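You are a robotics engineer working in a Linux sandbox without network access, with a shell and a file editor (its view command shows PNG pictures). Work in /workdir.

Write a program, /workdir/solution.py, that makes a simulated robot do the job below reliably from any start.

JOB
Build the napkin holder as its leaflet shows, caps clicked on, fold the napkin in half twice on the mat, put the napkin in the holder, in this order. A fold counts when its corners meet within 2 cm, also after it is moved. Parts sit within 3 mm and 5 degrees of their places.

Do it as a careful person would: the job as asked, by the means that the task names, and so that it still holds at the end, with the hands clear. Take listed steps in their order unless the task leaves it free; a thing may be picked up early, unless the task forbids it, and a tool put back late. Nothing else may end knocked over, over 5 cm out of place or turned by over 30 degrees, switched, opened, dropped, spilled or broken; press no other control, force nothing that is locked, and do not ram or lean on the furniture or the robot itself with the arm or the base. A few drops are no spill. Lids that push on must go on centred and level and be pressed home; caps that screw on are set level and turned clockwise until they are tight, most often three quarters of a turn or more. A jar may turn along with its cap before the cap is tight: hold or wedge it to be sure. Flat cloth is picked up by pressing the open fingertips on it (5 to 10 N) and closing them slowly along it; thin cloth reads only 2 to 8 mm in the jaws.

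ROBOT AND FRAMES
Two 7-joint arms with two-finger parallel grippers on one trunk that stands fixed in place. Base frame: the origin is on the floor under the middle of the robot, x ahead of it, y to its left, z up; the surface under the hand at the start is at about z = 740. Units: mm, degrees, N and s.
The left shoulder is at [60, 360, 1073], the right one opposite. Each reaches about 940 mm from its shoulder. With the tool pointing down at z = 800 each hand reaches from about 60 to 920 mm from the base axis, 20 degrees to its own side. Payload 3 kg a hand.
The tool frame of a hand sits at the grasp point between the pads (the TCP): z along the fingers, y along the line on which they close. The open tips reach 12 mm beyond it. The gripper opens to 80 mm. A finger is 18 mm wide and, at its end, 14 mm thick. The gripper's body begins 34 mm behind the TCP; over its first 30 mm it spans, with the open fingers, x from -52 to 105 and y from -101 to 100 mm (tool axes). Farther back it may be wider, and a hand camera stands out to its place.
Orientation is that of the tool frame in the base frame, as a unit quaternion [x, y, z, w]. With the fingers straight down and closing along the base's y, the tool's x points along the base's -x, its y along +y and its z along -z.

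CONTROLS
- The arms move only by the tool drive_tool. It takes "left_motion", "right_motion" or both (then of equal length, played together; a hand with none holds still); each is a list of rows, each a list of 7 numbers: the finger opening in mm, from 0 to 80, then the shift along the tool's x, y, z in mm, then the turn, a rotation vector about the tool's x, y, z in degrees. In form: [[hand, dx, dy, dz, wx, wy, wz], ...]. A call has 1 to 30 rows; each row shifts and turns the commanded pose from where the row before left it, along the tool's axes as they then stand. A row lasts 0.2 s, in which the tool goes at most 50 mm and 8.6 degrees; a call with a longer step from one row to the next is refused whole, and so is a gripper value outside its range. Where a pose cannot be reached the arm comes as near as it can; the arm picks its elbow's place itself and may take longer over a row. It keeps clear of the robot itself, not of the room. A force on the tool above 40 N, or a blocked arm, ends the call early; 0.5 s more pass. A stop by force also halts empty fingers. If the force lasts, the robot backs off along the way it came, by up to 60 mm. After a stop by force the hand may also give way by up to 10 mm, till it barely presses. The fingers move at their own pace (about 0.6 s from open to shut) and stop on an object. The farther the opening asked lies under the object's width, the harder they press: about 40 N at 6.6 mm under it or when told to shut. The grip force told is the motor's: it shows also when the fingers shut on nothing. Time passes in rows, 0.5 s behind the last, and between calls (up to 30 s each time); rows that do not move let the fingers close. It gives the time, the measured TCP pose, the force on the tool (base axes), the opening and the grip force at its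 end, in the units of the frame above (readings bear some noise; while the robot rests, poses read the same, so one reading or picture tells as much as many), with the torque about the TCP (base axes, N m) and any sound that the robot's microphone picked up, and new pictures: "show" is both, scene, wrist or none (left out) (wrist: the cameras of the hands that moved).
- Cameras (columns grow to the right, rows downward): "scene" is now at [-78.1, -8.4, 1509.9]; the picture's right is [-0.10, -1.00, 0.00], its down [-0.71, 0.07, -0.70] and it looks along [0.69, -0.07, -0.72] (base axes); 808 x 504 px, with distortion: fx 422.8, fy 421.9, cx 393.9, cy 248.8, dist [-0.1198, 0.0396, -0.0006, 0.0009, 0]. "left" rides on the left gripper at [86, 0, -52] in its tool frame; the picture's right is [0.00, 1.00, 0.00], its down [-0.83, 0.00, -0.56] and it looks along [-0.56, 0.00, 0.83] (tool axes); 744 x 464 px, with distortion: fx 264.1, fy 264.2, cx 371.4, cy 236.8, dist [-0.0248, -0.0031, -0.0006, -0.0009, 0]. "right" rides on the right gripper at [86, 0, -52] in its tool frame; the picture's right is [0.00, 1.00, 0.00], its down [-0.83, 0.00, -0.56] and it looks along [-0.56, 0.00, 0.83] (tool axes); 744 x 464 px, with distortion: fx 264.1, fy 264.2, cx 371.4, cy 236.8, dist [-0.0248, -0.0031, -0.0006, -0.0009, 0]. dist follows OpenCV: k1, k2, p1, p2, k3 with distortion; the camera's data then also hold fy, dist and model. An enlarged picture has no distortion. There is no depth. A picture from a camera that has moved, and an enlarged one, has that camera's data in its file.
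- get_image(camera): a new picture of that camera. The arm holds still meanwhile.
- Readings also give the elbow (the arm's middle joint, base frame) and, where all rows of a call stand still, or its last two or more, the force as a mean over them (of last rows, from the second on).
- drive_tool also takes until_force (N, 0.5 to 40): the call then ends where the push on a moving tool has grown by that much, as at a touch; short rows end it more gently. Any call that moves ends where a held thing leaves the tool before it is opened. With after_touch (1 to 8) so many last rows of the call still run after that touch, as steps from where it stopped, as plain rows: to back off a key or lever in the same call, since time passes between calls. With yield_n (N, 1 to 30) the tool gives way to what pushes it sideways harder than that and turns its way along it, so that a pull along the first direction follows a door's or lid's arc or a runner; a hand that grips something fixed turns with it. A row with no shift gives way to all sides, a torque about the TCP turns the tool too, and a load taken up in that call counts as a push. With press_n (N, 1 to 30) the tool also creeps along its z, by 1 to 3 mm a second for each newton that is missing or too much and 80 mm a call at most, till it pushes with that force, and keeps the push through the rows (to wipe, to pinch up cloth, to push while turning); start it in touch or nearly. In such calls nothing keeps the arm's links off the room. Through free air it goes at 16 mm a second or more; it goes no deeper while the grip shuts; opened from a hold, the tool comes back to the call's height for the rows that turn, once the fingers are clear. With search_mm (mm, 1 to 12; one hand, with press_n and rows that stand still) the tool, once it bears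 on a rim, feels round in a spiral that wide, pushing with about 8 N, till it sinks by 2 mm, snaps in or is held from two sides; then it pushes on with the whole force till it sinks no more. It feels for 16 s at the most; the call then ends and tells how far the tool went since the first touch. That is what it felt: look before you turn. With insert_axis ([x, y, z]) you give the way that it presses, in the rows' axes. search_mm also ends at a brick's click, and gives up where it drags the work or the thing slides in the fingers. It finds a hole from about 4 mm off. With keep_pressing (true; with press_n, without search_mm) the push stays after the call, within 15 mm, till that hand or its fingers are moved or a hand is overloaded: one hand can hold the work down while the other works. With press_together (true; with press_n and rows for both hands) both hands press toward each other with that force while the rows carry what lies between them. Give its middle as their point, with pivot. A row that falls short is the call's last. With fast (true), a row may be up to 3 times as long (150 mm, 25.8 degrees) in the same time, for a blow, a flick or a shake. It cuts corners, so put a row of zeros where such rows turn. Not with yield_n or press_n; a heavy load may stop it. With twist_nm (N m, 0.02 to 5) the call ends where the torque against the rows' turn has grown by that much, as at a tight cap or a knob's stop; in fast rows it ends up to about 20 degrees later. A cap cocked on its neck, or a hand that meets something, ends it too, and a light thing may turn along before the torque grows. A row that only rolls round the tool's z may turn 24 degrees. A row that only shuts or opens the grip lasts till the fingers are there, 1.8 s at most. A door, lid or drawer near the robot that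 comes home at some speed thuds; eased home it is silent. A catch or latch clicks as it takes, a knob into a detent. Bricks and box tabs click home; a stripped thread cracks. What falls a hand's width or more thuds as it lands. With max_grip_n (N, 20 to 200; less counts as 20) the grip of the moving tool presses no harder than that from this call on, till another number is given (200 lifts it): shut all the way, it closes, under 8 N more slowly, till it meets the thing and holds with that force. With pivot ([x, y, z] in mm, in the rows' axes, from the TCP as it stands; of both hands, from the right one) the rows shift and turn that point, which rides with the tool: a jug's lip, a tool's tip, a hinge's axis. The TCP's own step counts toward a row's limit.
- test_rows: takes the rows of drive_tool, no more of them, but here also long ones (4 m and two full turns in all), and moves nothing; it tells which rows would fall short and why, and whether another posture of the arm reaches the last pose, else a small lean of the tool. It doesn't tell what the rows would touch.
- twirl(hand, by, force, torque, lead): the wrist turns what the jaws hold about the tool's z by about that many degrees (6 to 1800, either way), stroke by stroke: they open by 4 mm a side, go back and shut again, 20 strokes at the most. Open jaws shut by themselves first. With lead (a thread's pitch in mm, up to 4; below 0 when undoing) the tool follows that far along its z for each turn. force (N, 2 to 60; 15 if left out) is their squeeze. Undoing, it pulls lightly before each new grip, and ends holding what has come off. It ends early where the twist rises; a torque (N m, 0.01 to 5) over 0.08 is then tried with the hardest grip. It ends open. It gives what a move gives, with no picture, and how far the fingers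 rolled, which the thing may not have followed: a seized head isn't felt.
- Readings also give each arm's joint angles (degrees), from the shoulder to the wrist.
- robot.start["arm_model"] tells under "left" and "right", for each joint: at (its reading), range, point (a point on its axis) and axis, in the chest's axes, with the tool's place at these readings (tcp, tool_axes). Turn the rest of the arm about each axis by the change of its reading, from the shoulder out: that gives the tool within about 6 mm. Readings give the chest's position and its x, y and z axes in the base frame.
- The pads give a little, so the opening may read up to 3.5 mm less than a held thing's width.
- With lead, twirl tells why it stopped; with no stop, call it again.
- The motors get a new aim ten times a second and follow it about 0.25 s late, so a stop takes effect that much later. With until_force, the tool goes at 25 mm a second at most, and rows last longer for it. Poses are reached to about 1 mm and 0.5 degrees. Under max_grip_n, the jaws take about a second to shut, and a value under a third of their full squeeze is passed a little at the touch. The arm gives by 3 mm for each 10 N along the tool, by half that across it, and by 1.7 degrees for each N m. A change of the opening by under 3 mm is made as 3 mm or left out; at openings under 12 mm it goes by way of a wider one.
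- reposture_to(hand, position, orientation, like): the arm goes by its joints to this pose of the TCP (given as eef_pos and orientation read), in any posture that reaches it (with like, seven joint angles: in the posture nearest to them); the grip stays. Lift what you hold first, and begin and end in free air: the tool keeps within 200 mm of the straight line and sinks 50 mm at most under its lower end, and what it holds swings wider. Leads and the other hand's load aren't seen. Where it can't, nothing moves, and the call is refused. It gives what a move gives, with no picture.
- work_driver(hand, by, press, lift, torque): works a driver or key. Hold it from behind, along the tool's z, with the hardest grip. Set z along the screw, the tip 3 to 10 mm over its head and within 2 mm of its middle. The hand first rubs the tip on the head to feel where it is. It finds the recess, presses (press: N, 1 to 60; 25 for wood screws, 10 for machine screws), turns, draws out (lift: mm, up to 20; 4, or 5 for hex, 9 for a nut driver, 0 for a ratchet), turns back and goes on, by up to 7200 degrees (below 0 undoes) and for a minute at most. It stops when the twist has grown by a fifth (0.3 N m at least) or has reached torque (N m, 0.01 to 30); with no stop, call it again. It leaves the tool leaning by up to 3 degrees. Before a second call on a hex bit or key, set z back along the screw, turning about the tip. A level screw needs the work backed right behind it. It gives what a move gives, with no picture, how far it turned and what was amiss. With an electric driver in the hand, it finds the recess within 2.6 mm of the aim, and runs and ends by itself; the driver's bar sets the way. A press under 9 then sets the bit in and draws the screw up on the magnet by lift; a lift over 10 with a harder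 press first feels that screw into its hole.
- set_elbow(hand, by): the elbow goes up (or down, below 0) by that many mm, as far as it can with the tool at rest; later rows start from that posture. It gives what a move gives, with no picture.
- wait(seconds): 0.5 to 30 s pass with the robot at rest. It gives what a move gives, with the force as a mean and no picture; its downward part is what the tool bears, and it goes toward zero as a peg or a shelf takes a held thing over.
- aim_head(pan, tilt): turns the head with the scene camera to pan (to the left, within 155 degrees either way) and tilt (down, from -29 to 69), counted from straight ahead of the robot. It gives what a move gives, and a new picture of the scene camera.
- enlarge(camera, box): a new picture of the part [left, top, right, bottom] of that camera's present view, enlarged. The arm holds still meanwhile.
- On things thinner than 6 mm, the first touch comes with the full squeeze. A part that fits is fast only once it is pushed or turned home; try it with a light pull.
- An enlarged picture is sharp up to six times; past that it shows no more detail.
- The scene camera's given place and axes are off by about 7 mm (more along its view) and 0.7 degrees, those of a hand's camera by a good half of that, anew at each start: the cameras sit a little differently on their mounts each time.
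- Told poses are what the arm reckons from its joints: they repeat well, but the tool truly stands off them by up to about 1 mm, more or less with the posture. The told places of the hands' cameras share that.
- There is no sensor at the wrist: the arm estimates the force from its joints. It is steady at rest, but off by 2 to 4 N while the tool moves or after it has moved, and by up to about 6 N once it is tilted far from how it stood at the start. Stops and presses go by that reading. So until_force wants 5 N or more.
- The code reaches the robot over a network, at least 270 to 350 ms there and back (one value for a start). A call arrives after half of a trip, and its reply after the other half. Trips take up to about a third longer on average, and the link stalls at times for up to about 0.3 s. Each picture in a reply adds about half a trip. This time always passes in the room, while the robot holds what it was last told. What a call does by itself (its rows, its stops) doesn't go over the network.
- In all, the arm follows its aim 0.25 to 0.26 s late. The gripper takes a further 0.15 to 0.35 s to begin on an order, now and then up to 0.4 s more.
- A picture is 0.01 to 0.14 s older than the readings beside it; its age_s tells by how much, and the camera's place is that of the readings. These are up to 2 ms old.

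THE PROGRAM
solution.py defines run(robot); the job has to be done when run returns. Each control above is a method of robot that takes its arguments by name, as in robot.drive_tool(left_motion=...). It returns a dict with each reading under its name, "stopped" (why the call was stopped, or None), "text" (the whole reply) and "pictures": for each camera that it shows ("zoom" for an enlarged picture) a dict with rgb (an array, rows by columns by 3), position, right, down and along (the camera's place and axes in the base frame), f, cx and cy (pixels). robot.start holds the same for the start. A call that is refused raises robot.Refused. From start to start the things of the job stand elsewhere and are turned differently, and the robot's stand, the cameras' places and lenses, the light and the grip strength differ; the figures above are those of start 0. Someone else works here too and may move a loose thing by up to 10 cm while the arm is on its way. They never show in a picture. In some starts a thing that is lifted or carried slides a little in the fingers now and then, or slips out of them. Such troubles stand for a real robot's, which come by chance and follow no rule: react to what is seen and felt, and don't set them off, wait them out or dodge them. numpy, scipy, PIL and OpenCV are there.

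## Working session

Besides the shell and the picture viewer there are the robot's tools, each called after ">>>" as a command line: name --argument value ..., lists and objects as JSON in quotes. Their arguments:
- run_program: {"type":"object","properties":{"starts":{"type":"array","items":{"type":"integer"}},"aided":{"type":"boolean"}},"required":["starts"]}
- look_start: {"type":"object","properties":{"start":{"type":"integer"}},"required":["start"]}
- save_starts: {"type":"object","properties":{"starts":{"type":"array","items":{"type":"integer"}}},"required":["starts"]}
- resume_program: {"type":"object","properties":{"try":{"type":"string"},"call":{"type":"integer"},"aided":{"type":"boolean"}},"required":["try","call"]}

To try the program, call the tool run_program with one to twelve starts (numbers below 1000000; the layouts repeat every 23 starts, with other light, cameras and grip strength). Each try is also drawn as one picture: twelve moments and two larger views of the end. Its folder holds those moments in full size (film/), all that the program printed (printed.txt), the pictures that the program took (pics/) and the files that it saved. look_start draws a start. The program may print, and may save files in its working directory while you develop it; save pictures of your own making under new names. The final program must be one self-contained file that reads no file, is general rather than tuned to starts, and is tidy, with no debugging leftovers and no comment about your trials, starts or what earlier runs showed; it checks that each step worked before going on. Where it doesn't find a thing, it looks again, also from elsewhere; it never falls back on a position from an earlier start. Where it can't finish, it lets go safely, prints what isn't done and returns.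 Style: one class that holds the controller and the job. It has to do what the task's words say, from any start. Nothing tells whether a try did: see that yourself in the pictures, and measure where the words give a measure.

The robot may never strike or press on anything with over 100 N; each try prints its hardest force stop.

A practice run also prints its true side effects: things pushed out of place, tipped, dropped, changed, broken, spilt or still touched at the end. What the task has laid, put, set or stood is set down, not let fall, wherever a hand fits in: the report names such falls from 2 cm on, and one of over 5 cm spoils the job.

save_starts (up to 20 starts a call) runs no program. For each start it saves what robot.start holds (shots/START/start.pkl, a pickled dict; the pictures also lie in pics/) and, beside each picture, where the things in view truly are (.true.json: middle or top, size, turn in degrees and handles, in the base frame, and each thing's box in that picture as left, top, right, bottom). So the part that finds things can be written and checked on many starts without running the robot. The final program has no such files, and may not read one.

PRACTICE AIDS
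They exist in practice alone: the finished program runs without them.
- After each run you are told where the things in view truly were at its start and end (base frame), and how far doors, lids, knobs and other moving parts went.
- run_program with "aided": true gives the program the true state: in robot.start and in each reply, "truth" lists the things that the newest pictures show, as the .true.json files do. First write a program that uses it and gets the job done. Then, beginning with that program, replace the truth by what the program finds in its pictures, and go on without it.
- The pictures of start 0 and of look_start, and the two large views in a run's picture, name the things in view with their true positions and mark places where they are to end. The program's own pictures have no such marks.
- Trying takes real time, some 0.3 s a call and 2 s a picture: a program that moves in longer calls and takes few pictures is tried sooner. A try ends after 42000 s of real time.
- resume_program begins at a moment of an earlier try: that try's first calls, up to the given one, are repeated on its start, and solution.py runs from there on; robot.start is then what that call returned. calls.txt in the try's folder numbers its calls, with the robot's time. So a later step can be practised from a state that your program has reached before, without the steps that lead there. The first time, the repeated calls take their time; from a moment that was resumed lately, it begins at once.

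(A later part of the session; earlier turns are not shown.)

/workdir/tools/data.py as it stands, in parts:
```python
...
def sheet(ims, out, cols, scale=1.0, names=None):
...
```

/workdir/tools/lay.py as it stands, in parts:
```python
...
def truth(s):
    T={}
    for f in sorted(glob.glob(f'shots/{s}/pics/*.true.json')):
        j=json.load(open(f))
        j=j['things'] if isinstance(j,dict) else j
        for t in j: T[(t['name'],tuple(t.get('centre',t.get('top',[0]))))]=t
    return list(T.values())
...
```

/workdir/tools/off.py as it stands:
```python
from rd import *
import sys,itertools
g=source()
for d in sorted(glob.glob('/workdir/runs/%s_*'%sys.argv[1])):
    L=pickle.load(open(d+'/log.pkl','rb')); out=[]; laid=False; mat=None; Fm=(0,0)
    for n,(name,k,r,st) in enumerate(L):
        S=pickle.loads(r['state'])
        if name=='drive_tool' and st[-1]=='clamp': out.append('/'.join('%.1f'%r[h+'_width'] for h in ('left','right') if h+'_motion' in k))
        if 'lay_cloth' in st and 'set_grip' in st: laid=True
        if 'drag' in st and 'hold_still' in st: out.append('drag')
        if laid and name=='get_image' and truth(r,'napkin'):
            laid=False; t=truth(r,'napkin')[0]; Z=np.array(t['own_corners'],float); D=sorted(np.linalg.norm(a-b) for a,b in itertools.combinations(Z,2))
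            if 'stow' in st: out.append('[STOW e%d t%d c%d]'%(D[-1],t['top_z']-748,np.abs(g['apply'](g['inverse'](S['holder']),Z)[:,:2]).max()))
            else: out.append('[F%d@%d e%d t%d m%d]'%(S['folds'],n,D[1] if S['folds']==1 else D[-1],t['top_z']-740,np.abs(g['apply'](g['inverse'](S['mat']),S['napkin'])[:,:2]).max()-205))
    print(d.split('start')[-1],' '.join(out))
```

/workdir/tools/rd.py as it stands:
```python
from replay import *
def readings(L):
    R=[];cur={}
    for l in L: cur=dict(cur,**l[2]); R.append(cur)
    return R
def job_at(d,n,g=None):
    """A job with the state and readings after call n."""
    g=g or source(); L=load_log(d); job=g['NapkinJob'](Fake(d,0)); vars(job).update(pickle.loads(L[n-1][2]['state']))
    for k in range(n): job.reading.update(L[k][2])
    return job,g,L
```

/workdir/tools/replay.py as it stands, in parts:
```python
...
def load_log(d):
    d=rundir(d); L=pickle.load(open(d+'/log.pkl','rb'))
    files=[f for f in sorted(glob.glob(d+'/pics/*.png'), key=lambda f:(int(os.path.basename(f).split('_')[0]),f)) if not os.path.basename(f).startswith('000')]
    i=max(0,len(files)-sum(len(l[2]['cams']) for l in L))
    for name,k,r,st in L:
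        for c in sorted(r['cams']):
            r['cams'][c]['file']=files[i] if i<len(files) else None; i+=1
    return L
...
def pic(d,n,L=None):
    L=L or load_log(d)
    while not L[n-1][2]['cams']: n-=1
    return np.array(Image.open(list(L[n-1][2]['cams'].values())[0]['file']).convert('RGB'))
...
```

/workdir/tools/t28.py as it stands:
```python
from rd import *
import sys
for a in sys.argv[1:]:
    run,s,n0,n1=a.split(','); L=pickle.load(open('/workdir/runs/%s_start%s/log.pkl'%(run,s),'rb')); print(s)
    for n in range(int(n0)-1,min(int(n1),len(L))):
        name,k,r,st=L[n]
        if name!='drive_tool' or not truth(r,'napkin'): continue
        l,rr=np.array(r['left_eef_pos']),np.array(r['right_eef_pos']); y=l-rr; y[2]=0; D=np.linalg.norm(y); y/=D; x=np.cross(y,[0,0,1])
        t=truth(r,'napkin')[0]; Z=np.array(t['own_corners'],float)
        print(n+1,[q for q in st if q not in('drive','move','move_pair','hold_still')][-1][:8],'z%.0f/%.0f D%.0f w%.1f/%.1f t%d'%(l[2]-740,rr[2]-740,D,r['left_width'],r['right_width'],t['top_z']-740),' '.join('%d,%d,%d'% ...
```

>>> run_program --starts '[488,489,491,492,493,494,495,496,497,498,499,481]' --aided true

```text
start 488: the program ran to its end; ended at 935 s after 427 calls; force stops 0; side effects: none; picture: runs/250_start488/film.png
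truly, at the start (base frame, mm): holder middle [647.0, -97.0, 768.0], turned -84.0 degrees; snowflake panel middle [649.0, -291.0, 764.0], turned -9.0 degrees; lettered panel middle [643.0, -326.0, 764.0], turned -9.0 degrees; snowflake panel middle [638.0, -362.0, 764.0], turned -9.0 degrees; lettered panel middle [632.0, -397.0, 764.0], turned -9.0 degrees; snow cap middle [814.0, -25.0, 750.0], turned -109.0 degrees; snow cap middle [816.0, 42.0, 750.0], turned -106.0 degrees; snow cap middle [813.0, -125.0, 750.0], turned -93.0 degrees; snow cap middle [798.0, -357.0, 750.0], turned 149.0 degrees; napkin middle [652.0, 277.0, 741.0], its own corners [[497.0, 456.0, 741.0], [472.0, 123.0, 741.0], [808.0, 105.0, 741.0], [831.0, 424.0, 741.0]], 98% lying open; mat top [710.0, 260.0, 740.0], turned 90.0 degrees; holder top [647.0, -97.0, 748.0], turned 96.0 degrees; panel rest middle [640.0, -344.0, 748.0], turned -99.0 degrees; long snowflake arm middle [585.0, -472.0, 746.0], turned -3.0 degrees
truly, at the end (base frame, mm): holder middle [644.0, -109.0, 768.0], turned -84.0 degrees; snowflake panel middle [631.0, 1.0, 768.0], turned 6.0 degrees; lettered panel middle [753.0, -97.0, 768.0], turned 96.0 degrees; snowflake panel middle [656.0, -219.0, 768.0], turned 6.0 degrees; lettered panel middle [534.0, -120.0, 768.0], turned 96.0 degrees; snow cap middle [522.0, -11.0, 798.0], turned -75.0 degrees; snow cap middle [741.0, 12.0, 799.0], turned -126.0 degrees; snow cap middle [765.0, -206.0, 799.0], turned -94.0 degrees; snow cap middle [546.0, -230.0, 798.0], turned 166.0 degrees; napkin middle [644.0, -107.0, 750.0], its own corners [[715.0, -17.0, 752.0], [710.0, -20.0, 749.0], [713.0, -18.0, 750.0], [713.0, -20.0, 751.0]], 26% lying open; mat top [710.0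, 260.0, 740.0], turned 90.0 degrees; holder top [644.0, -109.0, 748.0], turned 96.0 degrees; star ornament pack middle [550.0, 760.0, 778.0], turned -90.0 degrees; long snowflake arm middle [585.0, -670.0, 746.0], turned 3.0 degrees; long snowflake arm middle [585.0, -604.0, 746.0], turned -2.0 degrees; snowflake ornament pack middle [650.0, 760.0, 778.0], turned -84.0 degrees
a move was stopped: stopped in row 4 (right hand): the held thing left the tool; the commanded pose is now the measured one
a move was stopped: stopped in row 4 (right hand): the held thing left the tool; the commanded pose is now the measured one
Done.
calls 427 time 935

start 489: the program ran to its end; ended at 1557 s after 761 calls; force stops 0; side effects: none; picture: runs/250_start489/film.png
truly, at the start (base frame, mm): holder middle [620.0, -95.0, 768.0], turned -79.0 degrees; snowflake panel middle [640.0, -294.0, 764.0], turned 8.0 degrees; lettered panel middle [645.0, -330.0, 764.0], turned 8.0 degrees; snowflake panel middle [650.0, -365.0, 764.0], turned 8.0 degrees; lettered panel middle [655.0, -401.0, 764.0], turned 8.0 degrees; snow cap middle [802.0, 19.0, 750.0], turned 141.0 degrees; snow cap middle [805.0, -55.0, 750.0], turned -75.0 degrees; snow cap middle [803.0, -266.0, 750.0], turned 5.0 degrees; snow cap middle [802.0, -130.0, 750.0], turned -2.0 degrees; napkin middle [712.0, 324.0, 741.0], its own corners [[501.0, 430.0, 741.0], [603.0, 114.0, 741.0], [921.0, 223.0, 741.0], [823.0, 526.0, 741.0]], 98% lying open; mat top [710.0, 260.0, 740.0], turned 90.0 degrees; holder top [620.0, -95.0, 748.0], turned 101.0 degrees; panel rest middle [647.0, -347.0, 748.0], turned -82.0 degrees; long snowflake arm middle [585.0, -472.0, 746.0], turned -3.0 degrees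; long snowflake arm middle [585.0, -538.0, 746.0], turned 1.0 degrees; long snowflake arm middle [735.0, -472.0, 746.0], turned 3.0 degrees
truly, at the end (base frame, mm): holder middle [643.0, -78.0, 768.0], turned -83.0 degrees; snowflake panel middle [656.0, -187.0, 768.0], turned 7.0 degrees; lettered panel middle [533.0, -92.0, 768.0], turned 97.0 degrees; snowflake panel middle [629.0, 32.0, 768.0], turned 7.0 degrees; lettered panel middle [752.0, -64.0, 768.0], turned 97.0 degrees; snow cap middle [738.0, 45.0, 799.0], turned 110.0 degrees; snow cap middle [548.0, -201.0, 799.0], turned -66.0 degrees; snow cap middle [766.0, -173.0, 799.0], turned 36.0 degrees; snow cap middle [520.0, 18.0, 798.0], turned 26.0 degrees; napkin middle [644.0, -77.0, 750.0], its own corners [[714.0, 13.0, 752.0], [710.0, 12.0, 749.0], [713.0, 13.0, 750.0], [712.0, 11.0, 751.0]], 26% lying open; mat top [710.0, 260.0, 740.0], turned 90.0 degrees; holder top [643.0, -78.0, 748.0], turned 97.0 degrees; star ornament pack middle [550.0, 760.0, 778.0], turned -90.0 degrees; long snowflake arm middle [585.0, -670.0, 746.0], turned 3.0 degrees; long snowflake arm middle [585.0, -604.0, 746.0], turned -2.0 degrees; snowflake ornament pack middle [650.0, 760.0, 778.0], turned -84.0 degrees
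the holder isn't found
the holder isn't found
the panel has shifted in the fingers
the panel doesn't go into its slots
the panel has shifted in the fingers
Done.
calls 761 time 1557

start 491: the program ran to its end; ended at 755 s after 352 calls; force stops 0; side effects: none; picture: runs/250_start491/film.png
truly, at the start (base frame, mm): holder middle [596.0, -195.0, 768.0], turned -90.0 degrees; snowflake panel middle [600.0, -393.0, 764.0], turned -19.0 degrees; lettered panel middle [588.0, -427.0, 764.0], turned -19.0 degrees; snowflake panel middle [576.0, -461.0, 764.0], turned -19.0 degrees; lettered panel middle [564.0, -495.0, 764.0], turned -19.0 degrees; snow cap middle [749.0, -299.0, 750.0], turned 10.0 degrees; snow cap middle [773.0, -105.0, 750.0], turned -121.0 degrees; snow cap middle [774.0, -236.0, 750.0], turned 73.0 degrees; snow cap middle [799.0, -289.0, 750.0], turned -128.0 degrees; napkin middle [737.0, 172.0, 741.0], its own corners [[557.0, 326.0, 741.0], [581.0, -7.0, 741.0], [916.0, 24.0, 741.0], [893.0, 342.0, 741.0]], 98% lying open; mat top [710.0, 160.0, 740.0], turned 90.0 degrees; holder top [596.0, -195.0, 748.0], turned 90.0 degrees; panel rest middle [582.0, -444.0, 748.0], turned -109.0 degrees; long snowflake arm middle [585.0, -572.0, 746.0], turned -3.0 degrees; long snowflake arm middle [585.0, -638.0, 746.0], turned 1.0 degrees; long snowflake arm middle [735.0, -572.0, 746.0], turned 3.0 degrees
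truly, at the end (base frame, mm): holder middle [594.0, -205.0, 768.0], turned -90.0 degrees; snowflake panel middle [594.0, -95.0, 768.0], turned 0.0 degrees; lettered panel middle [704.0, -205.0, 768.0], turned 90.0 degrees; snowflake panel middle [595.0, -315.0, 768.0], turned 0.0 degrees; lettered panel middle [483.0, -206.0, 768.0], turned 90.0 degrees; snow cap middle [705.0, -314.0, 798.0], turned 11.0 degrees; snow cap middle [483.0, -96.0, 798.0], turned -84.0 degrees; snow cap middle [485.0, -316.0, 798.0], turned 82.0 degrees; snow cap middle [703.0, -94.0, 798.0], turned -89.0 degrees; napkin middle [594.0, -204.0, 750.0], its own corners [[674.0, -122.0, 751.0], [671.0, -126.0, 749.0], [673.0, -125.0, 750.0], [671.0, -125.0, 750.0]], 26% lying open; mat top [710.0, 160.0, 740.0], turned 90.0 degrees; holder top [594.0, -205.0, 748.0], turned 90.0 degrees; star ornament pack middle [550.0, 660.0, 778.0], turned -90.0 degrees; long snowflake arm middle [585.0, -704.0, 746.0], turned -2.0 degrees; long snowflake arm middle [585.0, -638.0, 746.0], turned 1.0 degrees; long snowflake arm middle [585.0, -770.0, 746.0], turned 3.0 degrees
a move was stopped: stopped in row 4 (right hand): the held thing left the tool; the commanded pose is now the measured one
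the jaws missed the part
Done.
calls 351 time 755

start 492: the program ran to its end; ended at 721 s after 334 calls; force stops 0; side effects: none; picture: runs/250_start492/film.png
truly, at the start (base frame, mm): holder middle [611.0, -67.0, 768.0], turned -87.0 degrees; snowflake panel middle [548.0, -256.0, 764.0], turned -15.0 degrees; lettered panel middle [539.0, -291.0, 764.0], turned -15.0 degrees; snowflake panel middle [529.0, -326.0, 764.0], turned -15.0 degrees; lettered panel middle [520.0, -361.0, 764.0], turned -15.0 degrees; snow cap middle [804.0, -18.0, 750.0], turned -10.0 degrees; snow cap middle [751.0, -238.0, 750.0], turned -178.0 degrees; snow cap middle [758.0, -348.0, 750.0], turned -11.0 degrees; snow cap middle [810.0, -212.0, 750.0], turned -101.0 degrees; napkin middle [733.0, 291.0, 741.0], its own corners [[572.0, 464.0, 741.0], [558.0, 131.0, 741.0], [894.0, 123.0, 741.0], [907.0, 442.0, 741.0]], 97% lying open; mat top [710.0, 260.0, 740.0], turned 90.0 degrees; holder top [611.0, -67.0, 748.0], turned 93.0 degrees; panel rest middle [534.0, -309.0, 748.0], turned -105.0 degrees; long snowflake arm middle [585.0, -472.0, 746.0], turned -3.0 degrees; long snowflake arm middle [585.0, -538.0, 746.0], turned 1.0 degrees; long snowflake arm middle [735.0, -472.0, 746.0], turned 3.0 degrees
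truly, at the end (base frame, mm): holder middle [609.0, -73.0, 768.0], turned -88.0 degrees; snowflake panel middle [604.0, 37.0, 768.0], turned 2.0 degrees; lettered panel middle [720.0, -68.0, 768.0], turned 92.0 degrees; snowflake panel middle [614.0, -182.0, 768.0], turned 2.0 degrees; lettered panel middle [499.0, -77.0, 768.0], turned 92.0 degrees; snow cap middle [715.0, 42.0, 798.0], turned -35.0 degrees; snow cap middle [495.0, 33.0, 799.0], turned 74.0 degrees; snow cap middle [504.0, -187.0, 798.0], turned 7.0 degrees; snow cap middle [724.0, -178.0, 798.0], turned -90.0 degrees; napkin middle [611.0, -72.0, 750.0], its own corners [[689.0, 13.0, 752.0], [684.0, 11.0, 749.0], [686.0, 12.0, 750.0], [686.0, 10.0, 751.0]], 26% lying open; mat top [710.0, 260.0, 740.0], turned 90.0 degrees; holder top [609.0, -73.0, 748.0], turned 92.0 degrees; star ornament pack middle [550.0, 760.0, 778.0], turned -90.0 degrees; long snowflake arm middle [585.0, -670.0, 746.0], turned 3.0 degrees; long snowflake arm middle [585.0, -604.0, 746.0], turned -2.0 degrees; snowflake ornament pack middle [650.0, 760.0, 778.0], turned -84.0 degrees
the jaws missed the part
Done.
calls 334 time 721

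start 493: the program ran to its end; ended at 757 s after 337 calls; force stops 0; side effects: none; picture: runs/250_start493/film.png
truly, at the start (base frame, mm): holder middle [558.0, -75.0, 768.0], turned -87.0 degrees; snowflake panel middle [550.0, -252.0, 764.0], turned 3.0 degrees; lettered panel middle [552.0, -288.0, 764.0], turned 3.0 degrees; snowflake panel middle [554.0, -324.0, 764.0], turned 3.0 degrees; lettered panel middle [556.0, -360.0, 764.0], turned 3.0 degrees; snow cap middle [742.0, 34.0, 750.0], turned -73.0 degrees; snow cap middle [716.0, -8.0, 750.0], turned 178.0 degrees; snow cap middle [741.0, -177.0, 750.0], turned -119.0 degrees; snow cap middle [799.0, -137.0, 750.0], turned -112.0 degrees; napkin middle [735.0, 313.0, 741.0], its own corners [[553.0, 465.0, 741.0], [582.0, 132.0, 741.0], [917.0, 169.0, 741.0], [888.0, 486.0, 741.0]], 98% lying open; mat top [710.0, 260.0, 740.0], turned 90.0 degrees; holder top [558.0, -75.0, 748.0], turned 93.0 degrees; panel rest middle [553.0, -306.0, 748.0], turned -87.0 degrees; long snowflake arm middle [585.0, -472.0, 746.0], turned -3.0 degrees; long snowflake arm middle [585.0, -538.0, 746.0], turned 1.0 degrees; long snowflake arm middle [735.0, -472.0, 746.0], turned 3.0 degrees
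truly, at the end (base frame, mm): holder middle [553.0, -84.0, 768.0], turned -87.0 degrees; snowflake panel middle [547.0, 25.0, 768.0], turned 3.0 degrees; lettered panel middle [442.0, -90.0, 768.0], turned 93.0 degrees; snowflake panel middle [559.0, -195.0, 768.0], turned 3.0 degrees; lettered panel middle [663.0, -79.0, 768.0], turned 93.0 degrees; snow cap middle [656.0, 31.0, 798.0], turned 28.0 degrees; snow cap middle [437.0, 19.0, 798.0], turned -142.0 degrees; snow cap middle [449.0, -200.0, 799.0], turned 111.0 degrees; snow cap middle [668.0, -188.0, 798.0], turned -91.0 degrees; napkin middle [554.0, -85.0, 750.0], its own corners [[631.0, 0.0, 752.0], [625.0, -2.0, 749.0], [628.0, 0.0, 750.0], [629.0, -3.0, 751.0]], 26% lying open; mat top [710.0, 260.0, 740.0], turned 90.0 degrees; holder top [553.0, -84.0, 748.0], turned 93.0 degrees; star ornament pack middle [550.0, 760.0, 778.0], turned -90.0 degrees; long snowflake arm middle [585.0, -670.0, 746.0], turned 3.0 degrees; long snowflake arm middle [585.0, -604.0, 746.0], turned -2.0 degrees; snowflake ornament pack middle [650.0, 760.0, 778.0], turned -84.0 degrees
Done.
calls 337 time 757

start 494: the program ran to its end; ended at 450 s after 229 calls; force stops 0; side effects: none; picture: runs/250_start494/film.png
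truly, at the start (base frame, mm): holder middle [589.0, -80.0, 768.0], turned -74.0 degrees; snowflake panel middle [560.0, -292.0, 764.0], turned 9.0 degrees; lettered panel middle [565.0, -327.0, 764.0], turned 9.0 degrees; snowflake panel middle [570.0, -363.0, 764.0], turned 9.0 degrees; lettered panel middle [576.0, -399.0, 764.0], turned 9.0 degrees; snow cap middle [816.0, -70.0, 750.0], turned -71.0 degrees; snow cap middle [781.0, -256.0, 750.0], turned 163.0 degrees; snow cap middle [786.0, -186.0, 750.0], turned 69.0 degrees; snow cap middle [726.0, -364.0, 750.0], turned 39.0 degrees; napkin middle [720.0, 311.0, 741.0], its own corners [[541.0, 466.0, 741.0], [563.0, 135.0, 741.0], [898.0, 163.0, 741.0], [877.0, 480.0, 741.0]], 98% lying open; mat top [710.0, 260.0, 740.0], turned 90.0 degrees; holder top [589.0, -80.0, 748.0], turned 106.0 degrees; panel rest middle [568.0, -345.0, 748.0], turned -81.0 degrees; long snowflake arm middle [585.0, -472.0, 746.0], turned -3.0 degrees; long snowflake arm middle [585.0, -538.0, 746.0], turned 1.0 degrees; long snowflake arm middle [735.0, -472.0, 746.0], turned 3.0 degrees
truly, at the end (base frame, mm): holder middle [585.0, -86.0, 768.0], turned -75.0 degrees; snowflake panel middle [614.0, -192.0, 768.0], turned 15.0 degrees; lettered panel middle [478.0, -116.0, 768.0], turned 105.0 degrees; snowflake panel middle [556.0, 20.0, 768.0], turned 15.0 degrees; lettered panel middle [691.0, -57.0, 768.0], turned 105.0 degrees; snow cap middle [816.0, -70.0, 750.0], turned -71.0 degrees; snow cap middle [508.0, -222.0, 798.0], turned -176.0 degrees; snow cap middle [449.0, -9.0, 798.0], turned 89.0 degrees; snow cap middle [602.0, -310.0, 750.0], turned -12.0 degrees; napkin middle [720.0, 311.0, 741.0], its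 own corners [[541.0, 466.0, 741.0], [563.0, 135.0, 741.0], [898.0, 163.0, 741.0], [877.0, 480.0, 741.0]], 98% lying open; mat top [710.0, 260.0, 740.0], turned 90.0 degrees; holder top [585.0, -86.0, 748.0], turned 105.0 degrees; star ornament pack middle [550.0, 760.0, 778.0], turned -90.0 degrees; long snowflake arm middle [585.0, -670.0, 746.0], turned 3.0 degrees; snowflake ornament pack middle [650.0, 760.0, 778.0], turned -84.0 degrees; long snowflake arm middle [585.0, -604.0, 746.0], turned -2.0 degrees
a move was stopped: stopped in row 5 (right hand): the held thing left the tool; the commanded pose is now the measured one
a move was stopped: stopped in row 7 (right hand): the held thing left the tool; the commanded pose is now the measured one
the cap isn't turned as it seemed to be
the cap isn't turned as it seemed to be
the cap isn't turned as it seemed to be
the cap isn't turned as it seemed to be
the cap isn't turned as it seemed to be
the cap isn't turned as it seemed to be
the cap isn't turned as it seemed to be
the cap isn't turned as it seemed to be
the cap isn't turned as it seemed to be
the cap isn't turned as it seemed to be
the cap isn't turned as it seemed to be
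the cap isn't turned as it seemed to be
the cap isn't turned as it seemed to be
the cap isn't turned as it seemed to be
the cap isn't turned as it seemed to be
the cap isn't turned as it seemed to be
the cap isn't turned as it seemed to be
the cap isn't turned as it seemed to be
the cap isn't turned as it seemed to be
a step failed again and again
Not done: 2 cap(s) to click on, 2 fold(s) to make, 1 napkin to lay in the holder.
calls 229 time 450

start 495: the program ran to its end; ended at 679 s after 315 calls; force stops 0; side effects: none; picture: runs/250_start495/film.png
truly, at the start (base frame, mm): holder middle [615.0, -286.0, 768.0], turned 86.0 degrees; snowflake panel middle [530.0, -482.0, 764.0], turned -18.0 degrees; lettered panel middle [519.0, -516.0, 764.0], turned -18.0 degrees; snowflake panel middle [508.0, -550.0, 764.0], turned -18.0 degrees; lettered panel middle [497.0, -584.0, 764.0], turned -18.0 degrees; snow cap middle [782.0, -181.0, 750.0], turned -86.0 degrees; snow cap middle [780.0, -229.0, 750.0], turned -61.0 degrees; snow cap middle [799.0, -310.0, 750.0], turned -96.0 degrees; snow cap middle [797.0, -432.0, 750.0], turned 54.0 degrees; napkin middle [750.0, 98.0, 741.0], its own corners [[564.0, 245.0, 741.0], [601.0, -86.0, 741.0], [935.0, -42.0, 741.0], [899.0, 274.0, 741.0]], 98% lying open; mat top [710.0, 60.0, 740.0], turned 90.0 degrees; holder top [615.0, -286.0, 748.0], turned -94.0 degrees; panel rest middle [514.0, -533.0, 748.0], turned -108.0 degrees; long snowflake arm middle [585.0, -672.0, 746.0], turned -3.0 degrees; long snowflake arm middle [585.0, -738.0, 746.0], turned 1.0 degrees; long snowflake arm middle [735.0, -672.0, 746.0], turned 3.0 degrees
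truly, at the end (base frame, mm): holder middle [614.0, -291.0, 768.0], turned 86.0 degrees; snowflake panel middle [607.0, -401.0, 768.0], turned -4.0 degrees; lettered panel middle [504.0, -283.0, 768.0], turned 86.0 degrees; snowflake panel middle [620.0, -181.0, 768.0], turned -4.0 degrees; lettered panel middle [723.0, -298.0, 768.0], turned 86.0 degrees; snow cap middle [511.0, -174.0, 798.0], turned -86.0 degrees; snow cap middle [497.0, -394.0, 799.0], turned -12.0 degrees; snow cap middle [731.0, -188.0, 798.0], turned -86.0 degrees; snow cap middle [717.0, -408.0, 798.0], turned 33.0 degrees; napkin middle [614.0, -292.0, 750.0], its own corners [[701.0, -216.0, 751.0], [692.0, -216.0, 749.0], [699.0, -217.0, 749.0], [698.0, -220.0, 750.0]], 26% lying open; mat top [710.0, 60.0, 740.0], turned 90.0 degrees; holder top [614.0, -291.0, 748.0], turned -94.0 degrees; long snowflake arm middle [585.0, -672.0, 746.0], turned -3.0 degrees; long snowflake arm middle [585.0, -738.0, 746.0], turned 1.0 degrees; star ornament pack middle [550.0, 560.0, 778.0], turned -90.0 degrees; long snowflake arm middle [585.0, -804.0, 746.0], turned -2.0 degrees
Done.
calls 315 time 679

start 496: the program ran to its end; ended at 703 s after 323 calls; force stops 0; side effects: none; picture: runs/250_start496/film.png
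truly, at the start (base frame, mm): holder middle [584.0, -102.0, 768.0], turned 94.0 degrees; snowflake panel middle [618.0, -285.0, 764.0], turned -1.0 degrees; lettered panel middle [617.0, -321.0, 764.0], turned -1.0 degrees; snowflake panel middle [617.0, -357.0, 764.0], turned -1.0 degrees; lettered panel middle [616.0, -393.0, 764.0], turned -1.0 degrees; snow cap middle [786.0, -245.0, 750.0], turned 57.0 degrees; snow cap middle [756.0, -46.0, 750.0], turned -103.0 degrees; snow cap middle [773.0, -317.0, 750.0], turned -164.0 degrees; snow cap middle [794.0, -91.0, 750.0], turned -114.0 degrees; napkin middle [742.0, 318.0, 741.0], its own corners [[548.0, 453.0, 741.0], [605.0, 124.0, 741.0], [935.0, 189.0, 741.0], [879.0, 503.0, 741.0]], 98% lying open; mat top [710.0, 260.0, 740.0], turned 90.0 degrees; holder top [584.0, -102.0, 748.0], turned -86.0 degrees; panel rest middle [617.0, -339.0, 748.0], turned -91.0 degrees; long snowflake arm middle [585.0, -472.0, 746.0], turned -3.0 degrees; napkin holder leaflet middle [944.0, -165.0, 873.0], turned -90.0 degrees; long snowflake arm middle [735.0, -472.0, 746.0], turned 3.0 degrees
truly, at the end (base frame, mm): holder middle [581.0, -108.0, 768.0], turned 95.0 degrees; snowflake panel middle [571.0, 2.0, 768.0], turned 5.0 degrees; lettered panel middle [690.0, -98.0, 768.0], turned 95.0 degrees; snowflake panel middle [591.0, -217.0, 768.0], turned 5.0 degrees; lettered panel middle [471.0, -119.0, 768.0], turned 95.0 degrees; snow cap middle [461.0, -9.0, 799.0], turned 84.0 degrees; snow cap middle [680.0, 11.0, 799.0], turned -74.0 degrees; snow cap middle [481.0, -228.0, 798.0], turned -143.0 degrees; snow cap middle [700.0, -208.0, 798.0], turned 91.0 degrees; napkin middle [577.0, -108.0, 750.0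], its own corners [[649.0, -19.0, 751.0], [646.0, -23.0, 749.0], [646.0, -20.0, 750.0], [648.0, -23.0, 750.0]], 26% lying open; mat top [710.0, 260.0, 740.0], turned 90.0 degrees; holder top [581.0, -108.0, 748.0], turned -85.0 degrees; star ornament pack middle [550.0, 760.0, 778.0], turned -90.0 degrees; long snowflake arm middle [585.0, -670.0, 746.0], turned 3.0 degrees; long snowflake arm middle [585.0, -604.0, 746.0], turned -2.0 degrees; snowflake ornament pack middle [650.0, 760.0, 778.0], turned -84.0 degrees
Done.
calls 323 time 703

start 497: the program ran to its end; ended at 711 s after 333 calls; force stops 0; side effects: none; picture: runs/250_start497/film.png
truly, at the start (base frame, mm): holder middle [559.0, -83.0, 768.0], turned -89.0 degrees; snowflake panel middle [642.0, -272.0, 764.0], turned -12.0 degrees; lettered panel middle [635.0, -308.0, 764.0], turned -12.0 degrees; snowflake panel middle [627.0, -343.0, 764.0], turned -12.0 degrees; lettered panel middle [620.0, -378.0, 764.0], turned -12.0 degrees; snow cap middle [728.0, -24.0, 750.0], turned -96.0 degrees; snow cap middle [792.0, -44.0, 750.0], turned 73.0 degrees; snow cap middle [817.0, -157.0, 750.0], turned -86.0 degrees; snow cap middle [784.0, -285.0, 750.0], turned -114.0 degrees; napkin middle [763.0, 320.0, 741.0], its own corners [[564.0, 448.0, 741.0], [633.0, 122.0, 741.0], [961.0, 199.0, 741.0], [894.0, 510.0, 741.0]], 98% lying open; mat top [710.0, 260.0, 740.0], turned 90.0 degrees; holder top [559.0, -83.0, 748.0], turned 91.0 degrees; long snowflake arm middle [585.0, -670.0, 746.0], turned 3.0 degrees; long snowflake arm middle [585.0, -604.0, 746.0], turned -2.0 degrees; long snowflake arm middle [585.0, -538.0, 746.0], turned 1.0 degrees; long snowflake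 arm middle [585.0, -472.0, 746.0], turned -3.0 degrees
truly, at the end (base frame, mm): holder middle [556.0, -89.0, 768.0], turned -89.0 degrees; snowflake panel middle [553.0, 21.0, 768.0], turned 1.0 degrees; lettered panel middle [667.0, -86.0, 768.0], turned 91.0 degrees; snowflake panel middle [558.0, -199.0, 768.0], turned 1.0 degrees; lettered panel middle [446.0, -91.0, 768.0], turned 91.0 degrees; snow cap middle [449.0, -202.0, 798.0], turned -89.0 degrees; snow cap middle [669.0, -197.0, 798.0], turned 53.0 degrees; snow cap middle [664.0, 23.0, 798.0], turned -66.0 degrees; snow cap middle [444.0, 18.0, 798.0], turned -84.0 degrees; napkin middle [552.0, -88.0, 750.0], its own corners [[632.0, -5.0, 751.0], [627.0, -8.0, 749.0], [629.0, -6.0, 750.0], [631.0, -9.0, 750.0]], 26% lying open; mat top [710.0, 260.0, 740.0], turned 90.0 degrees; holder top [556.0, -89.0, 748.0], turned 91.0 degrees; star ornament pack middle [550.0, 760.0, 778.0], turned -90.0 degrees; long snowflake arm middle [585.0, -670.0, 746.0], turned 3.0 degrees; long snowflake arm middle [585.0, -604.0, 746.0], turned -2.0 degrees; snowflake ornament pack middle [650.0, 760.0, 778.0], turned -84.0 degrees
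the cap isn't where it was
Done.
calls 333 time 710

start 498: the program ran to its end; ended at 770 s after 336 calls; force stops 0; side effects: none; picture: runs/250_start498/film.png
truly, at the start (base frame, mm): holder middle [563.0, 23.0, 768.0], turned -88.0 degrees; snowflake panel middle [621.0, -145.0, 764.0], turned 1.0 degrees; lettered panel middle [622.0, -181.0, 764.0], turned 1.0 degrees; snowflake panel middle [622.0, -217.0, 764.0], turned 1.0 degrees; lettered panel middle [623.0, -253.0, 764.0], turned 1.0 degrees; snow cap middle [749.0, 15.0, 750.0], turned -96.0 degrees; snow cap middle [811.0, 28.0, 750.0], turned -123.0 degrees; snow cap middle [764.0, -142.0, 750.0], turned -39.0 degrees; snow cap middle [761.0, -87.0, 750.0], turned -137.0 degrees; napkin middle [671.0, 390.0, 741.0], its own corners [[451.0, 476.0, 741.0], [582.0, 170.0, 741.0], [889.0, 309.0, 741.0], [762.0, 601.0, 741.0]], 98% lying open; mat top [710.0, 360.0, 740.0], turned 90.0 degrees; holder top [563.0, 23.0, 748.0], turned 92.0 degrees; panel rest middle [622.0, -199.0, 748.0], turned -89.0 degrees; long snowflake arm middle [585.0, -372.0, 746.0], turned -3.0 degrees; long snowflake arm middle [735.0, -372.0, 746.0], turned 3.0 degrees; long snowflake arm middle [585.0, -438.0, 746.0], turned 1.0 degrees
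truly, at the end (base frame, mm): holder middle [559.0, 16.0, 768.0], turned -86.0 degrees; snowflake panel middle [552.0, 126.0, 768.0], turned 4.0 degrees; lettered panel middle [669.0, 24.0, 768.0], turned 94.0 degrees; snowflake panel middle [565.0, -93.0, 768.0], turned 4.0 degrees; lettered panel middle [449.0, 10.0, 768.0], turned 94.0 degrees; snow cap middle [675.0, -87.0, 799.0], turned -70.0 degrees; snow cap middle [661.0, 133.0, 798.0], turned -111.0 degrees; snow cap middle [456.0, -101.0, 798.0], turned -30.0 degrees; snow cap middle [442.0, 119.0, 798.0], turned 144.0 degrees; napkin middle [557.0, 21.0, 750.0], its own corners [[614.0, 121.0, 749.0], [633.0, 101.0, 749.0], [633.0, 104.0, 750.0], [632.0, 103.0, 751.0]], 27% lying open; mat top [710.0, 360.0, 740.0], turned 90.0 degrees; holder top [559.0, 16.0, 748.0], turned 94.0 degrees; star ornament pack middle [550.0, 860.0, 778.0], turned -90.0 degrees; long snowflake arm middle [585.0, -570.0, 746.0], turned 3.0 degrees; snowflake ornament pack middle [650.0, 860.0, 778.0], turned -84.0 degrees; long snowflake arm middle [585.0, -504.0, 746.0], turned -2.0 degrees
Done.
calls 336 time 770

start 499: the program ran to its end; ended at 823 s after 387 calls; force stops 0; side effects: none; picture: runs/250_start499/film.png
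truly, at the start (base frame, mm): holder middle [540.0, -81.0, 768.0], turned 171.0 degrees; snowflake panel middle [627.0, -296.0, 764.0], turned 10.0 degrees; lettered panel middle [633.0, -331.0, 764.0], turned 10.0 degrees; snowflake panel middle [640.0, -367.0, 764.0], turned 10.0 degrees; lettered panel middle [646.0, -402.0, 764.0], turned 10.0 degrees; snow cap middle [715.0, -80.0, 750.0], turned -77.0 degrees; snow cap middle [758.0, -163.0, 750.0], turned 77.0 degrees; snow cap middle [793.0, -223.0, 750.0], turned 113.0 degrees; snow cap middle [794.0, -319.0, 750.0], turned -55.0 degrees; napkin middle [746.0, 309.0, 741.0], its own corners [[571.0, 468.0, 741.0], [585.0, 135.0, 741.0], [920.0, 155.0, 741.0], [907.0, 474.0, 741.0]], 97% lying open; mat top [710.0, 260.0, 740.0], turned 90.0 degrees; holder top [540.0, -81.0, 748.0], turned -9.0 degrees; panel rest middle [637.0, -349.0, 748.0], turned -80.0 degrees; long snowflake arm middle [585.0, -472.0, 746.0], turned -3.0 degrees; long snowflake arm middle [585.0, -538.0, 746.0], turned 1.0 degrees; long snowflake arm middle [735.0, -472.0, 746.0], turned 3.0 degrees
truly, at the end (base frame, mm): holder middle [539.0, -86.0, 768.0], turned 172.0 degrees; snowflake panel middle [430.0, -70.0, 768.0], turned 82.0 degrees; lettered panel middle [524.0, -195.0, 768.0], turned -8.0 degrees; snowflake panel middle [648.0, -103.0, 768.0], turned 82.0 degrees; lettered panel middle [555.0, 23.0, 768.0], turned -8.0 degrees; snow cap middle [446.0, 38.0, 798.0], turned -26.0 degrees; snow cap middle [664.0, 6.0, 798.0], turned 88.0 degrees; snow cap middle [414.0, -179.0, 798.0], turned 124.0 degrees; snow cap middle [632.0, -211.0, 799.0], turned -45.0 degrees; napkin middle [542.0, -83.0, 750.0], its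 own corners [[633.0, -14.0, 752.0], [630.0, -17.0, 749.0], [631.0, -17.0, 750.0], [630.0, -17.0, 751.0]], 26% lying open; mat top [710.0, 260.0, 740.0], turned 90.0 degrees; holder top [539.0, -86.0, 748.0], turned -8.0 degrees; star ornament pack middle [550.0, 760.0, 778.0], turned -90.0 degrees; long snowflake arm middle [585.0, -670.0, 746.0], turned 3.0 degrees; snowflake ornament pack middle [650.0, 760.0, 778.0], turned -84.0 degrees; long snowflake arm middle [585.0, -604.0, 746.0], turned -2.0 degrees
the ridge doesn't hold all the layers
Done.
calls 387 time 823

start 481: the program ran to its end; ended at 722 s after 331 calls; force stops 0; side effects: none; picture: runs/250_start481/film.png
truly, at the start (base frame, mm): holder middle [543.0, -66.0, 768.0], turned 1.0 degrees; snowflake panel middle [558.0, -259.0, 764.0], turned 3.0 degrees; lettered panel middle [560.0, -295.0, 764.0], turned 3.0 degrees; snowflake panel middle [561.0, -331.0, 764.0], turned 3.0 degrees; lettered panel middle [563.0, -367.0, 764.0], turned 3.0 degrees; snow cap middle [708.0, -292.0, 750.0], turned -33.0 degrees; snow cap middle [763.0, -139.0, 750.0], turned 83.0 degrees; snow cap middle [693.0, -234.0, 750.0], turned -83.0 degrees; snow cap middle [739.0, -215.0, 750.0], turned 70.0 degrees; napkin middle [691.0, 334.0, 741.0], its own corners [[564.0, 533.0, 741.0], [490.0, 208.0, 741.0], [820.0, 140.0, 741.0], [889.0, 451.0, 741.0]], 98% lying open; mat top [710.0, 260.0, 740.0], turned 90.0 degrees; holder top [543.0, -66.0, 748.0], turned -179.0 degrees; panel rest middle [560.0, -313.0, 748.0], turned -87.0 degrees; long snowflake arm middle [585.0, -472.0, 746.0], turned -3.0 degrees; long snowflake arm middle [585.0, -538.0, 746.0], turned 1.0 degrees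; long snowflake arm middle [735.0, -472.0, 746.0], turned 3.0 degrees
truly, at the end (base frame, mm): holder middle [537.0, -73.0, 768.0], turned 1.0 degrees; snowflake panel middle [647.0, -71.0, 768.0], turned 91.0 degrees; lettered panel middle [539.0, -183.0, 768.0], turned 1.0 degrees; snowflake panel middle [427.0, -76.0, 768.0], turned 91.0 degrees; lettered panel middle [534.0, 37.0, 768.0], turned 1.0 degrees; snow cap middle [649.0, -181.0, 798.0], turned -12.0 degrees; snow cap middle [424.0, 34.0, 798.0], turned 113.0 degrees; snow cap middle [430.0, -186.0, 798.0], turned -34.0 degrees; snow cap middle [644.0, 39.0, 798.0], turned 89.0 degrees; napkin middle [539.0, -71.0, 750.0], its own corners [[619.0, 13.0, 750.0], [614.0, 12.0, 749.0], [616.0, 11.0, 749.0], [617.0, 9.0, 750.0]], 26% lying open; mat top [710.0, 260.0, 740.0], turned 90.0 degrees; holder top [537.0, -73.0, 748.0], turned -179.0 degrees; star ornament pack middle [550.0, 760.0, 778.0], turned -90.0 degrees; long snowflake arm middle [585.0, -670.0, 746.0], turned 3.0 degrees; long snowflake arm middle [585.0, -604.0, 746.0], turned -2.0 degrees; snowflake ornament pack middle [650.0, 760.0, 778.0], turned -84.0 degrees
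Done.
calls 331 time 722
```

```bash
cd /workdir/tools; python off.py 250
```

```text
481 drag [F1@240 e7 t10 m0] drag 3.8 4.5/3.5 [F2@295 e7 t16 m-5] 4.2/3.8 [STOW e5 t14 c84]
488 [F1@338 e7 t12 m-1] drag 3.6 4.2/3.8 [F2@392 e9 t15 m-6] 4.4/3.8 [STOW e6 t14 c81]
489 drag [F1@669 e6 t9 m-3] drag 3.5 4.1/3.5 [F2@722 e10 t15 m-6] 4.3/3.8 [STOW e5 t14 c82]
491 drag [F1@263 e8 t13 m-9] drag 3.9 4.4/4.1 [F2@317 e10 t15 m-5] 4.4/3.7 [STOW e5 t14 c82]
492 drag [F1@246 e7 t8 m0] drag 3.8 4.9/4.1 [F2@300 e9 t15 m-6] 4.9/3.8 [STOW e6 t14 c83]
493 drag drag [F1@246 e8 t12 m-9] drag 3.6 4.8/3.6 [F2@302 e8 t16 m-6] 4.6/3.8 [STOW e7 t14 c82]
494 
495 drag [F1@227 e7 t10 m-9] drag 3.9 5.1/4.3 [F2@280 e7 t16 m-11] 5.1/3.9 [STOW e9 t15 c81]
496 drag [F1@234 e7 t11 m0] drag 4.2 5.2/4.2 [F2@289 e6 t16 m-5] 4.9/3.8 [STOW e5 t14 c81]
497 drag [F1@244 e7 t11 m0] drag 3.8 4.6/3.8 [F2@299 e7 t15 m-5] 4.6/3.4 [STOW e6 t15 c81]
498 drag [F1@239 e6 t4 m10] drag 3.6 4.7/3.6 [F2@297 e5 t14 m0] 3.9/3.9 [STOW e27 t19 c101]
499 drag [F1@236 e7 t12 m-9] drag 2.6 2.6/3.8 drag drag 4.2 4.2/3.8 [F2@352 e8 t17 m-6] 4.5/4.2 [STOW e5 t15 c84]
```

```bash
cd /workdir/tools; python t28.py 250,498,296,334 | cut -c1-110; grep -n "TROUBLE" ../runs/250_start494/spy.txt | head -5 | cut -c1-120; sed -n '/^#17[0-9] /p;/^#18[0-9] /p' ../runs/250_start494/spy.txt | cut -c1-140
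```

```text
498
296 travel z130/279 D1077 w29.9/29.6 t14 150,-8,3 145,-9,1 148,-6,2 147,-7,3 
297 travel z330/280 D989 w29.9/29.6 t14 196,71,3 191,71,1 194,73,2 193,72,3 
299 travel z279/280 D1400 w29.9/29.6 t14 210,-341,3 205,-341,1 208,-339,2 207,-340,3 
301 travel z278/192 D686 w29.9/29.6 t14 181,-357,3 176,-357,1 180,-355,2 178,-356,3 
303 travel z279/280 D1400 w29.9/29.6 t14 210,-341,3 205,-341,1 208,-339,2 207,-340,3 
305 travel z330/280 D990 w29.9/29.6 t14 194,71,3 189,71,1 192,73,2 191,72,3 
307 travel z160/160 D301 w41.9/41.6 t14 152,-71,3 147,-72,1 150,-70,2 149,-71,3 
309 hover_ov z110/111 D139 w41.9/41.6 t14 151,9,3 146,8,1 149,10,2 148,9,3 
312 fit_to_e z50/50 D140 w41.9/41.6 t14 152,8,3 147,7,1 150,10,2 149,9,3 
315 clamp z23/22 D139 w41.9/41.6 t14 157,8,3 152,7,1 155,10,2 154,9,3 
316 clamp z18/18 D140 w41.9/41.6 t14 157,8,3 152,8,1 155,10,2 154,9,3 
317 clamp z18/18 D139 w3.9/3.9 t19 131,31,1 146,12,1 148,14,2 146,14,3 
318 clamp z35/36 D140 w3.9/3.9 t35 128,32,1 142,13,1 145,15,2 142,15,3 
319 carry_cl z255/255 D146 w3.9/3.9 t255 2,32,118 -1,6,85 -1,9,86 2,9,89 
320 carry_cl z255/254 D146 w3.9/3.9 t254 1,33,118 -1,8,84 0,11,85 4,10,89 
323 lay_clot z193/193 D146 w3.9/3.9 t193 2,32,56 0,6,23 2,10,24 5,9,27 
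324 lay_clot z193/193 D146 w3.9/3.9 t193 1,32,56 -1,7,23 0,10,24 4,9,27 
325 lay_clot z53/53 D146 w3.9/3.9 t53 111,31,9 133,2,9 134,7,10 133,6,11 
326 lay_clot z27/28 D145 w3.9/3.9 t28 127,33,9 149,8,9 149,12,10 148,11,11 
327 set_grip z27/27 D147 w12.2/12.0 t27 131,28,9 149,7,9 149,11,10 148,9,11 
328 lay_clot z51/50 D146 w30.2/29.9 t27 132,28,9 149,7,9 149,10,10 148,9,11 
329 rise z130/131 D145 w30.2/29.9 t27 131,29,9 149,7,9 149,10,10 148,9,11 
330 travel z280/131 D761 w30.2/29.9 t27 122,-580,9 141,-600,9 141,-597,10 140,-598,11 
332 travel z280/260 D685 w30.2/29.9 t27 100,-584,9 118,-605,9 118,-602,10 117,-603,11 
334 travel z280/277 D1400 w30.2/29.9 t27 133,-577,9 153,-597,9 153,-594,10 152,-595,11 
59:#48    TROUBLE a move was stopped: stopped in row 5 (right hand): the held thing left the tool; the commanded pose is
210:#165    TROUBLE a move was stopped: stopped in row 7 (right hand): the held thing left the tool; the commanded pose 
219:#172    TROUBLE the cap isn't turned as it seemed to be
223:#175    TROUBLE the cap isn't turned as it seemed to be
227:#178    TROUBLE the cap isn't turned as it seemed to be
#170 see_caps>views camera=right
#171 pick>travel  r [603.5, -310.2, 835.2] w33.9 F[0, 0, 0]
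#172 fit_cap>pick camera=right
#172    TROUBLE the cap isn't turned as it seemed to be
#173 free_hands>rise  r [602.3, -310.1, 899.5] w33.9 F[0, -1, -2]
#174 pick>travel  r [603.7, -308.6, 836.2] w33.9 F[0, -1, 0]
#175 stand_cap_up>pick camera=right
#175    TROUBLE the cap isn't turned as it seemed to be
#176 free_hands>rise  r [603.1, -308.6, 899.9] w33.9 F[0, 0, -3]
#177 pick>travel  r [607.7, -303.1, 834.8] w33.9 F[0, -1, -1]
#178 stand_cap_up>pick camera=right
#178    TROUBLE the cap isn't turned as it seemed to be
#179 free_hands>rise  r [607.0, -303.0, 900.0] w33.9 F[0, 0, -2]
#180 pick>travel  r [603.4, -308.6, 835.8] w33.9 F[0, -2, -1]
#181 stand_cap_up>pick camera=right
#181    TROUBLE the cap isn't turned as it seemed to be
#182 free_hands>rise  r [603.2, -308.6, 899.3] w33.9 F[-1, 0, -3]
#183 pick>travel  r [602.4, -305.5, 834.3] w33.9 F[0, 1, -2]
#184 stand_cap_up>pick camera=right
#184    TROUBLE the cap isn't turned as it seemed to be
#185 free_hands>rise  r [602.0, -305.1, 900.2] w33.9 F[2, -1, -3]
#186 pick>travel  r [602.0, -308.1, 835.9] w33.9 F[0, 0, 0]
#187 stand_cap_up>pick camera=right
#187    TROUBLE the cap isn't turned as it seemed to be
#188 free_hands>rise  r [602.0, -308.5, 899.0] w33.9 F[-2, 0, -4]
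#189 pick>travel  r [603.2, -303.9, 836.1] w33.9 F[-1, -1, -3]
```

```bash
cd /workdir/tools; python - <<'E'
from rd import *
ims=[];labs=[]
d='/workdir/runs/250_start494'; L=load_log(d)
for n in (172,175,178): ims.append(cv2.resize(pic(d,n,L)[130:360,222:522],None,fx=1.3,fy=1.3,interpolation=cv2.INTER_CUBIC)); labs.append('494 #%d'%n)
print([ (t['centre'],t.get('size'),t.get('axes')) for t in truth(L[171][2],'snow cap')][-1])
d='/workdir/runs/250_start498'; L=load_log(d)
for n in (313,314,321): ims.append(cv2.resize(pic(d,n,L)[170:400,222:522],None,fx=1.3,fy=1.3,interpolation=cv2.INTER_CUBIC)); labs.append('498 #%d'%n)
sheet(ims,'/workdir/v/a.png',3,1.0,labs)
E
grep -n "def cap_outline" -A32 ../src/25_models.py
```

```text
([602.0, -310.0, 750.0], [22.0, 22.0, 20.0], None)
118:def cap_outline(eye):
119-    """A cap's silhouette: a short cylinder under a dome."""
120-    rings = [(CAP_RADIUS, z) for z in np.linspace(0, CAP_SIDE, 5)[:-1]]
121-    rings += [(CAP_RADIUS * c, CAP_SIDE + (CAP_HIGH - CAP_SIDE) * s) for c, s, _ in map(heading, range(0, 91, 6))]
122-    circle = np.array([heading(a) for a in range(0, 360, 6)])
123-    points = np.concatenate([circle * radius + (0, 0, z) for radius, z in rings])
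124-    axes = Rotation.align_vectors([unit(vec(0, 0, 10) - eye)], [(0, 0, 1)])[0].as_matrix()
125-    local = (points - eye) @ axes
126-    hull = points[cv2.convexHull(np.float32(local[:, :2] / local[:, 2:] * 1000), returnPoints=False)[:, 0]]
127-    hull = np.vstack([hull, hull[:1]])
128-    along = np.r_[0, np.cumsum(norm(np.diff(hull, axis=0)))]
129-    even = np.stack([np.interp(np.linspace(0, along[-1], 61)[:-1], along, hull[:, k]) for k in range(3)], -1)
130-    return even, unit(np.roll(even, -1, 0) - np.roll(even, 1, 0))
131-
132-
133-def lying_cap_outline(eye):
134-    """The silhouette of a cap on its side, in a frame on the ground with x toward the dome."""
135-    points, directions = cap_outline(apply(inverse(ON_ITS_SIDE), eye))
136-    return apply(ON_ITS_SIDE, points), directions @ ON_ITS_SIDE[:3, :3].T
137-
138-
139-# ---------------------------------------------------------------- fitting shapes to pictures
140-
141-def edge_profiles(view, outline, pose, reach):
142-    """Along the normals of a shape's visible outline: how sharply the colour changes within `reach` pixels.
143-    `pose` is the shape's place in the camera's frame."""
144-    points, directions = outline(inverse(pose)[:3, 3])
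145-    pixels = project(view, apply(pose, points), np.eye(4))
146-    tangents = project(view, apply(pose, points + 0.5 * directions), np.eye(4)) - pixels
147-    usable = inside(view, pixels, 4) & (norm(tangents) > 0.05) & (norm(tangents) < 10)
148-    usable[usable] = view['covered'][tuple(np.round(pixels[usable, ::-1]).astype(int).T)] < 0.5
149-    points, pixels, tangents = points[usable], pixels[usable], unit(tangents[usable])
150-    normals = tangents[:, ::-1] * (1, -1)
```

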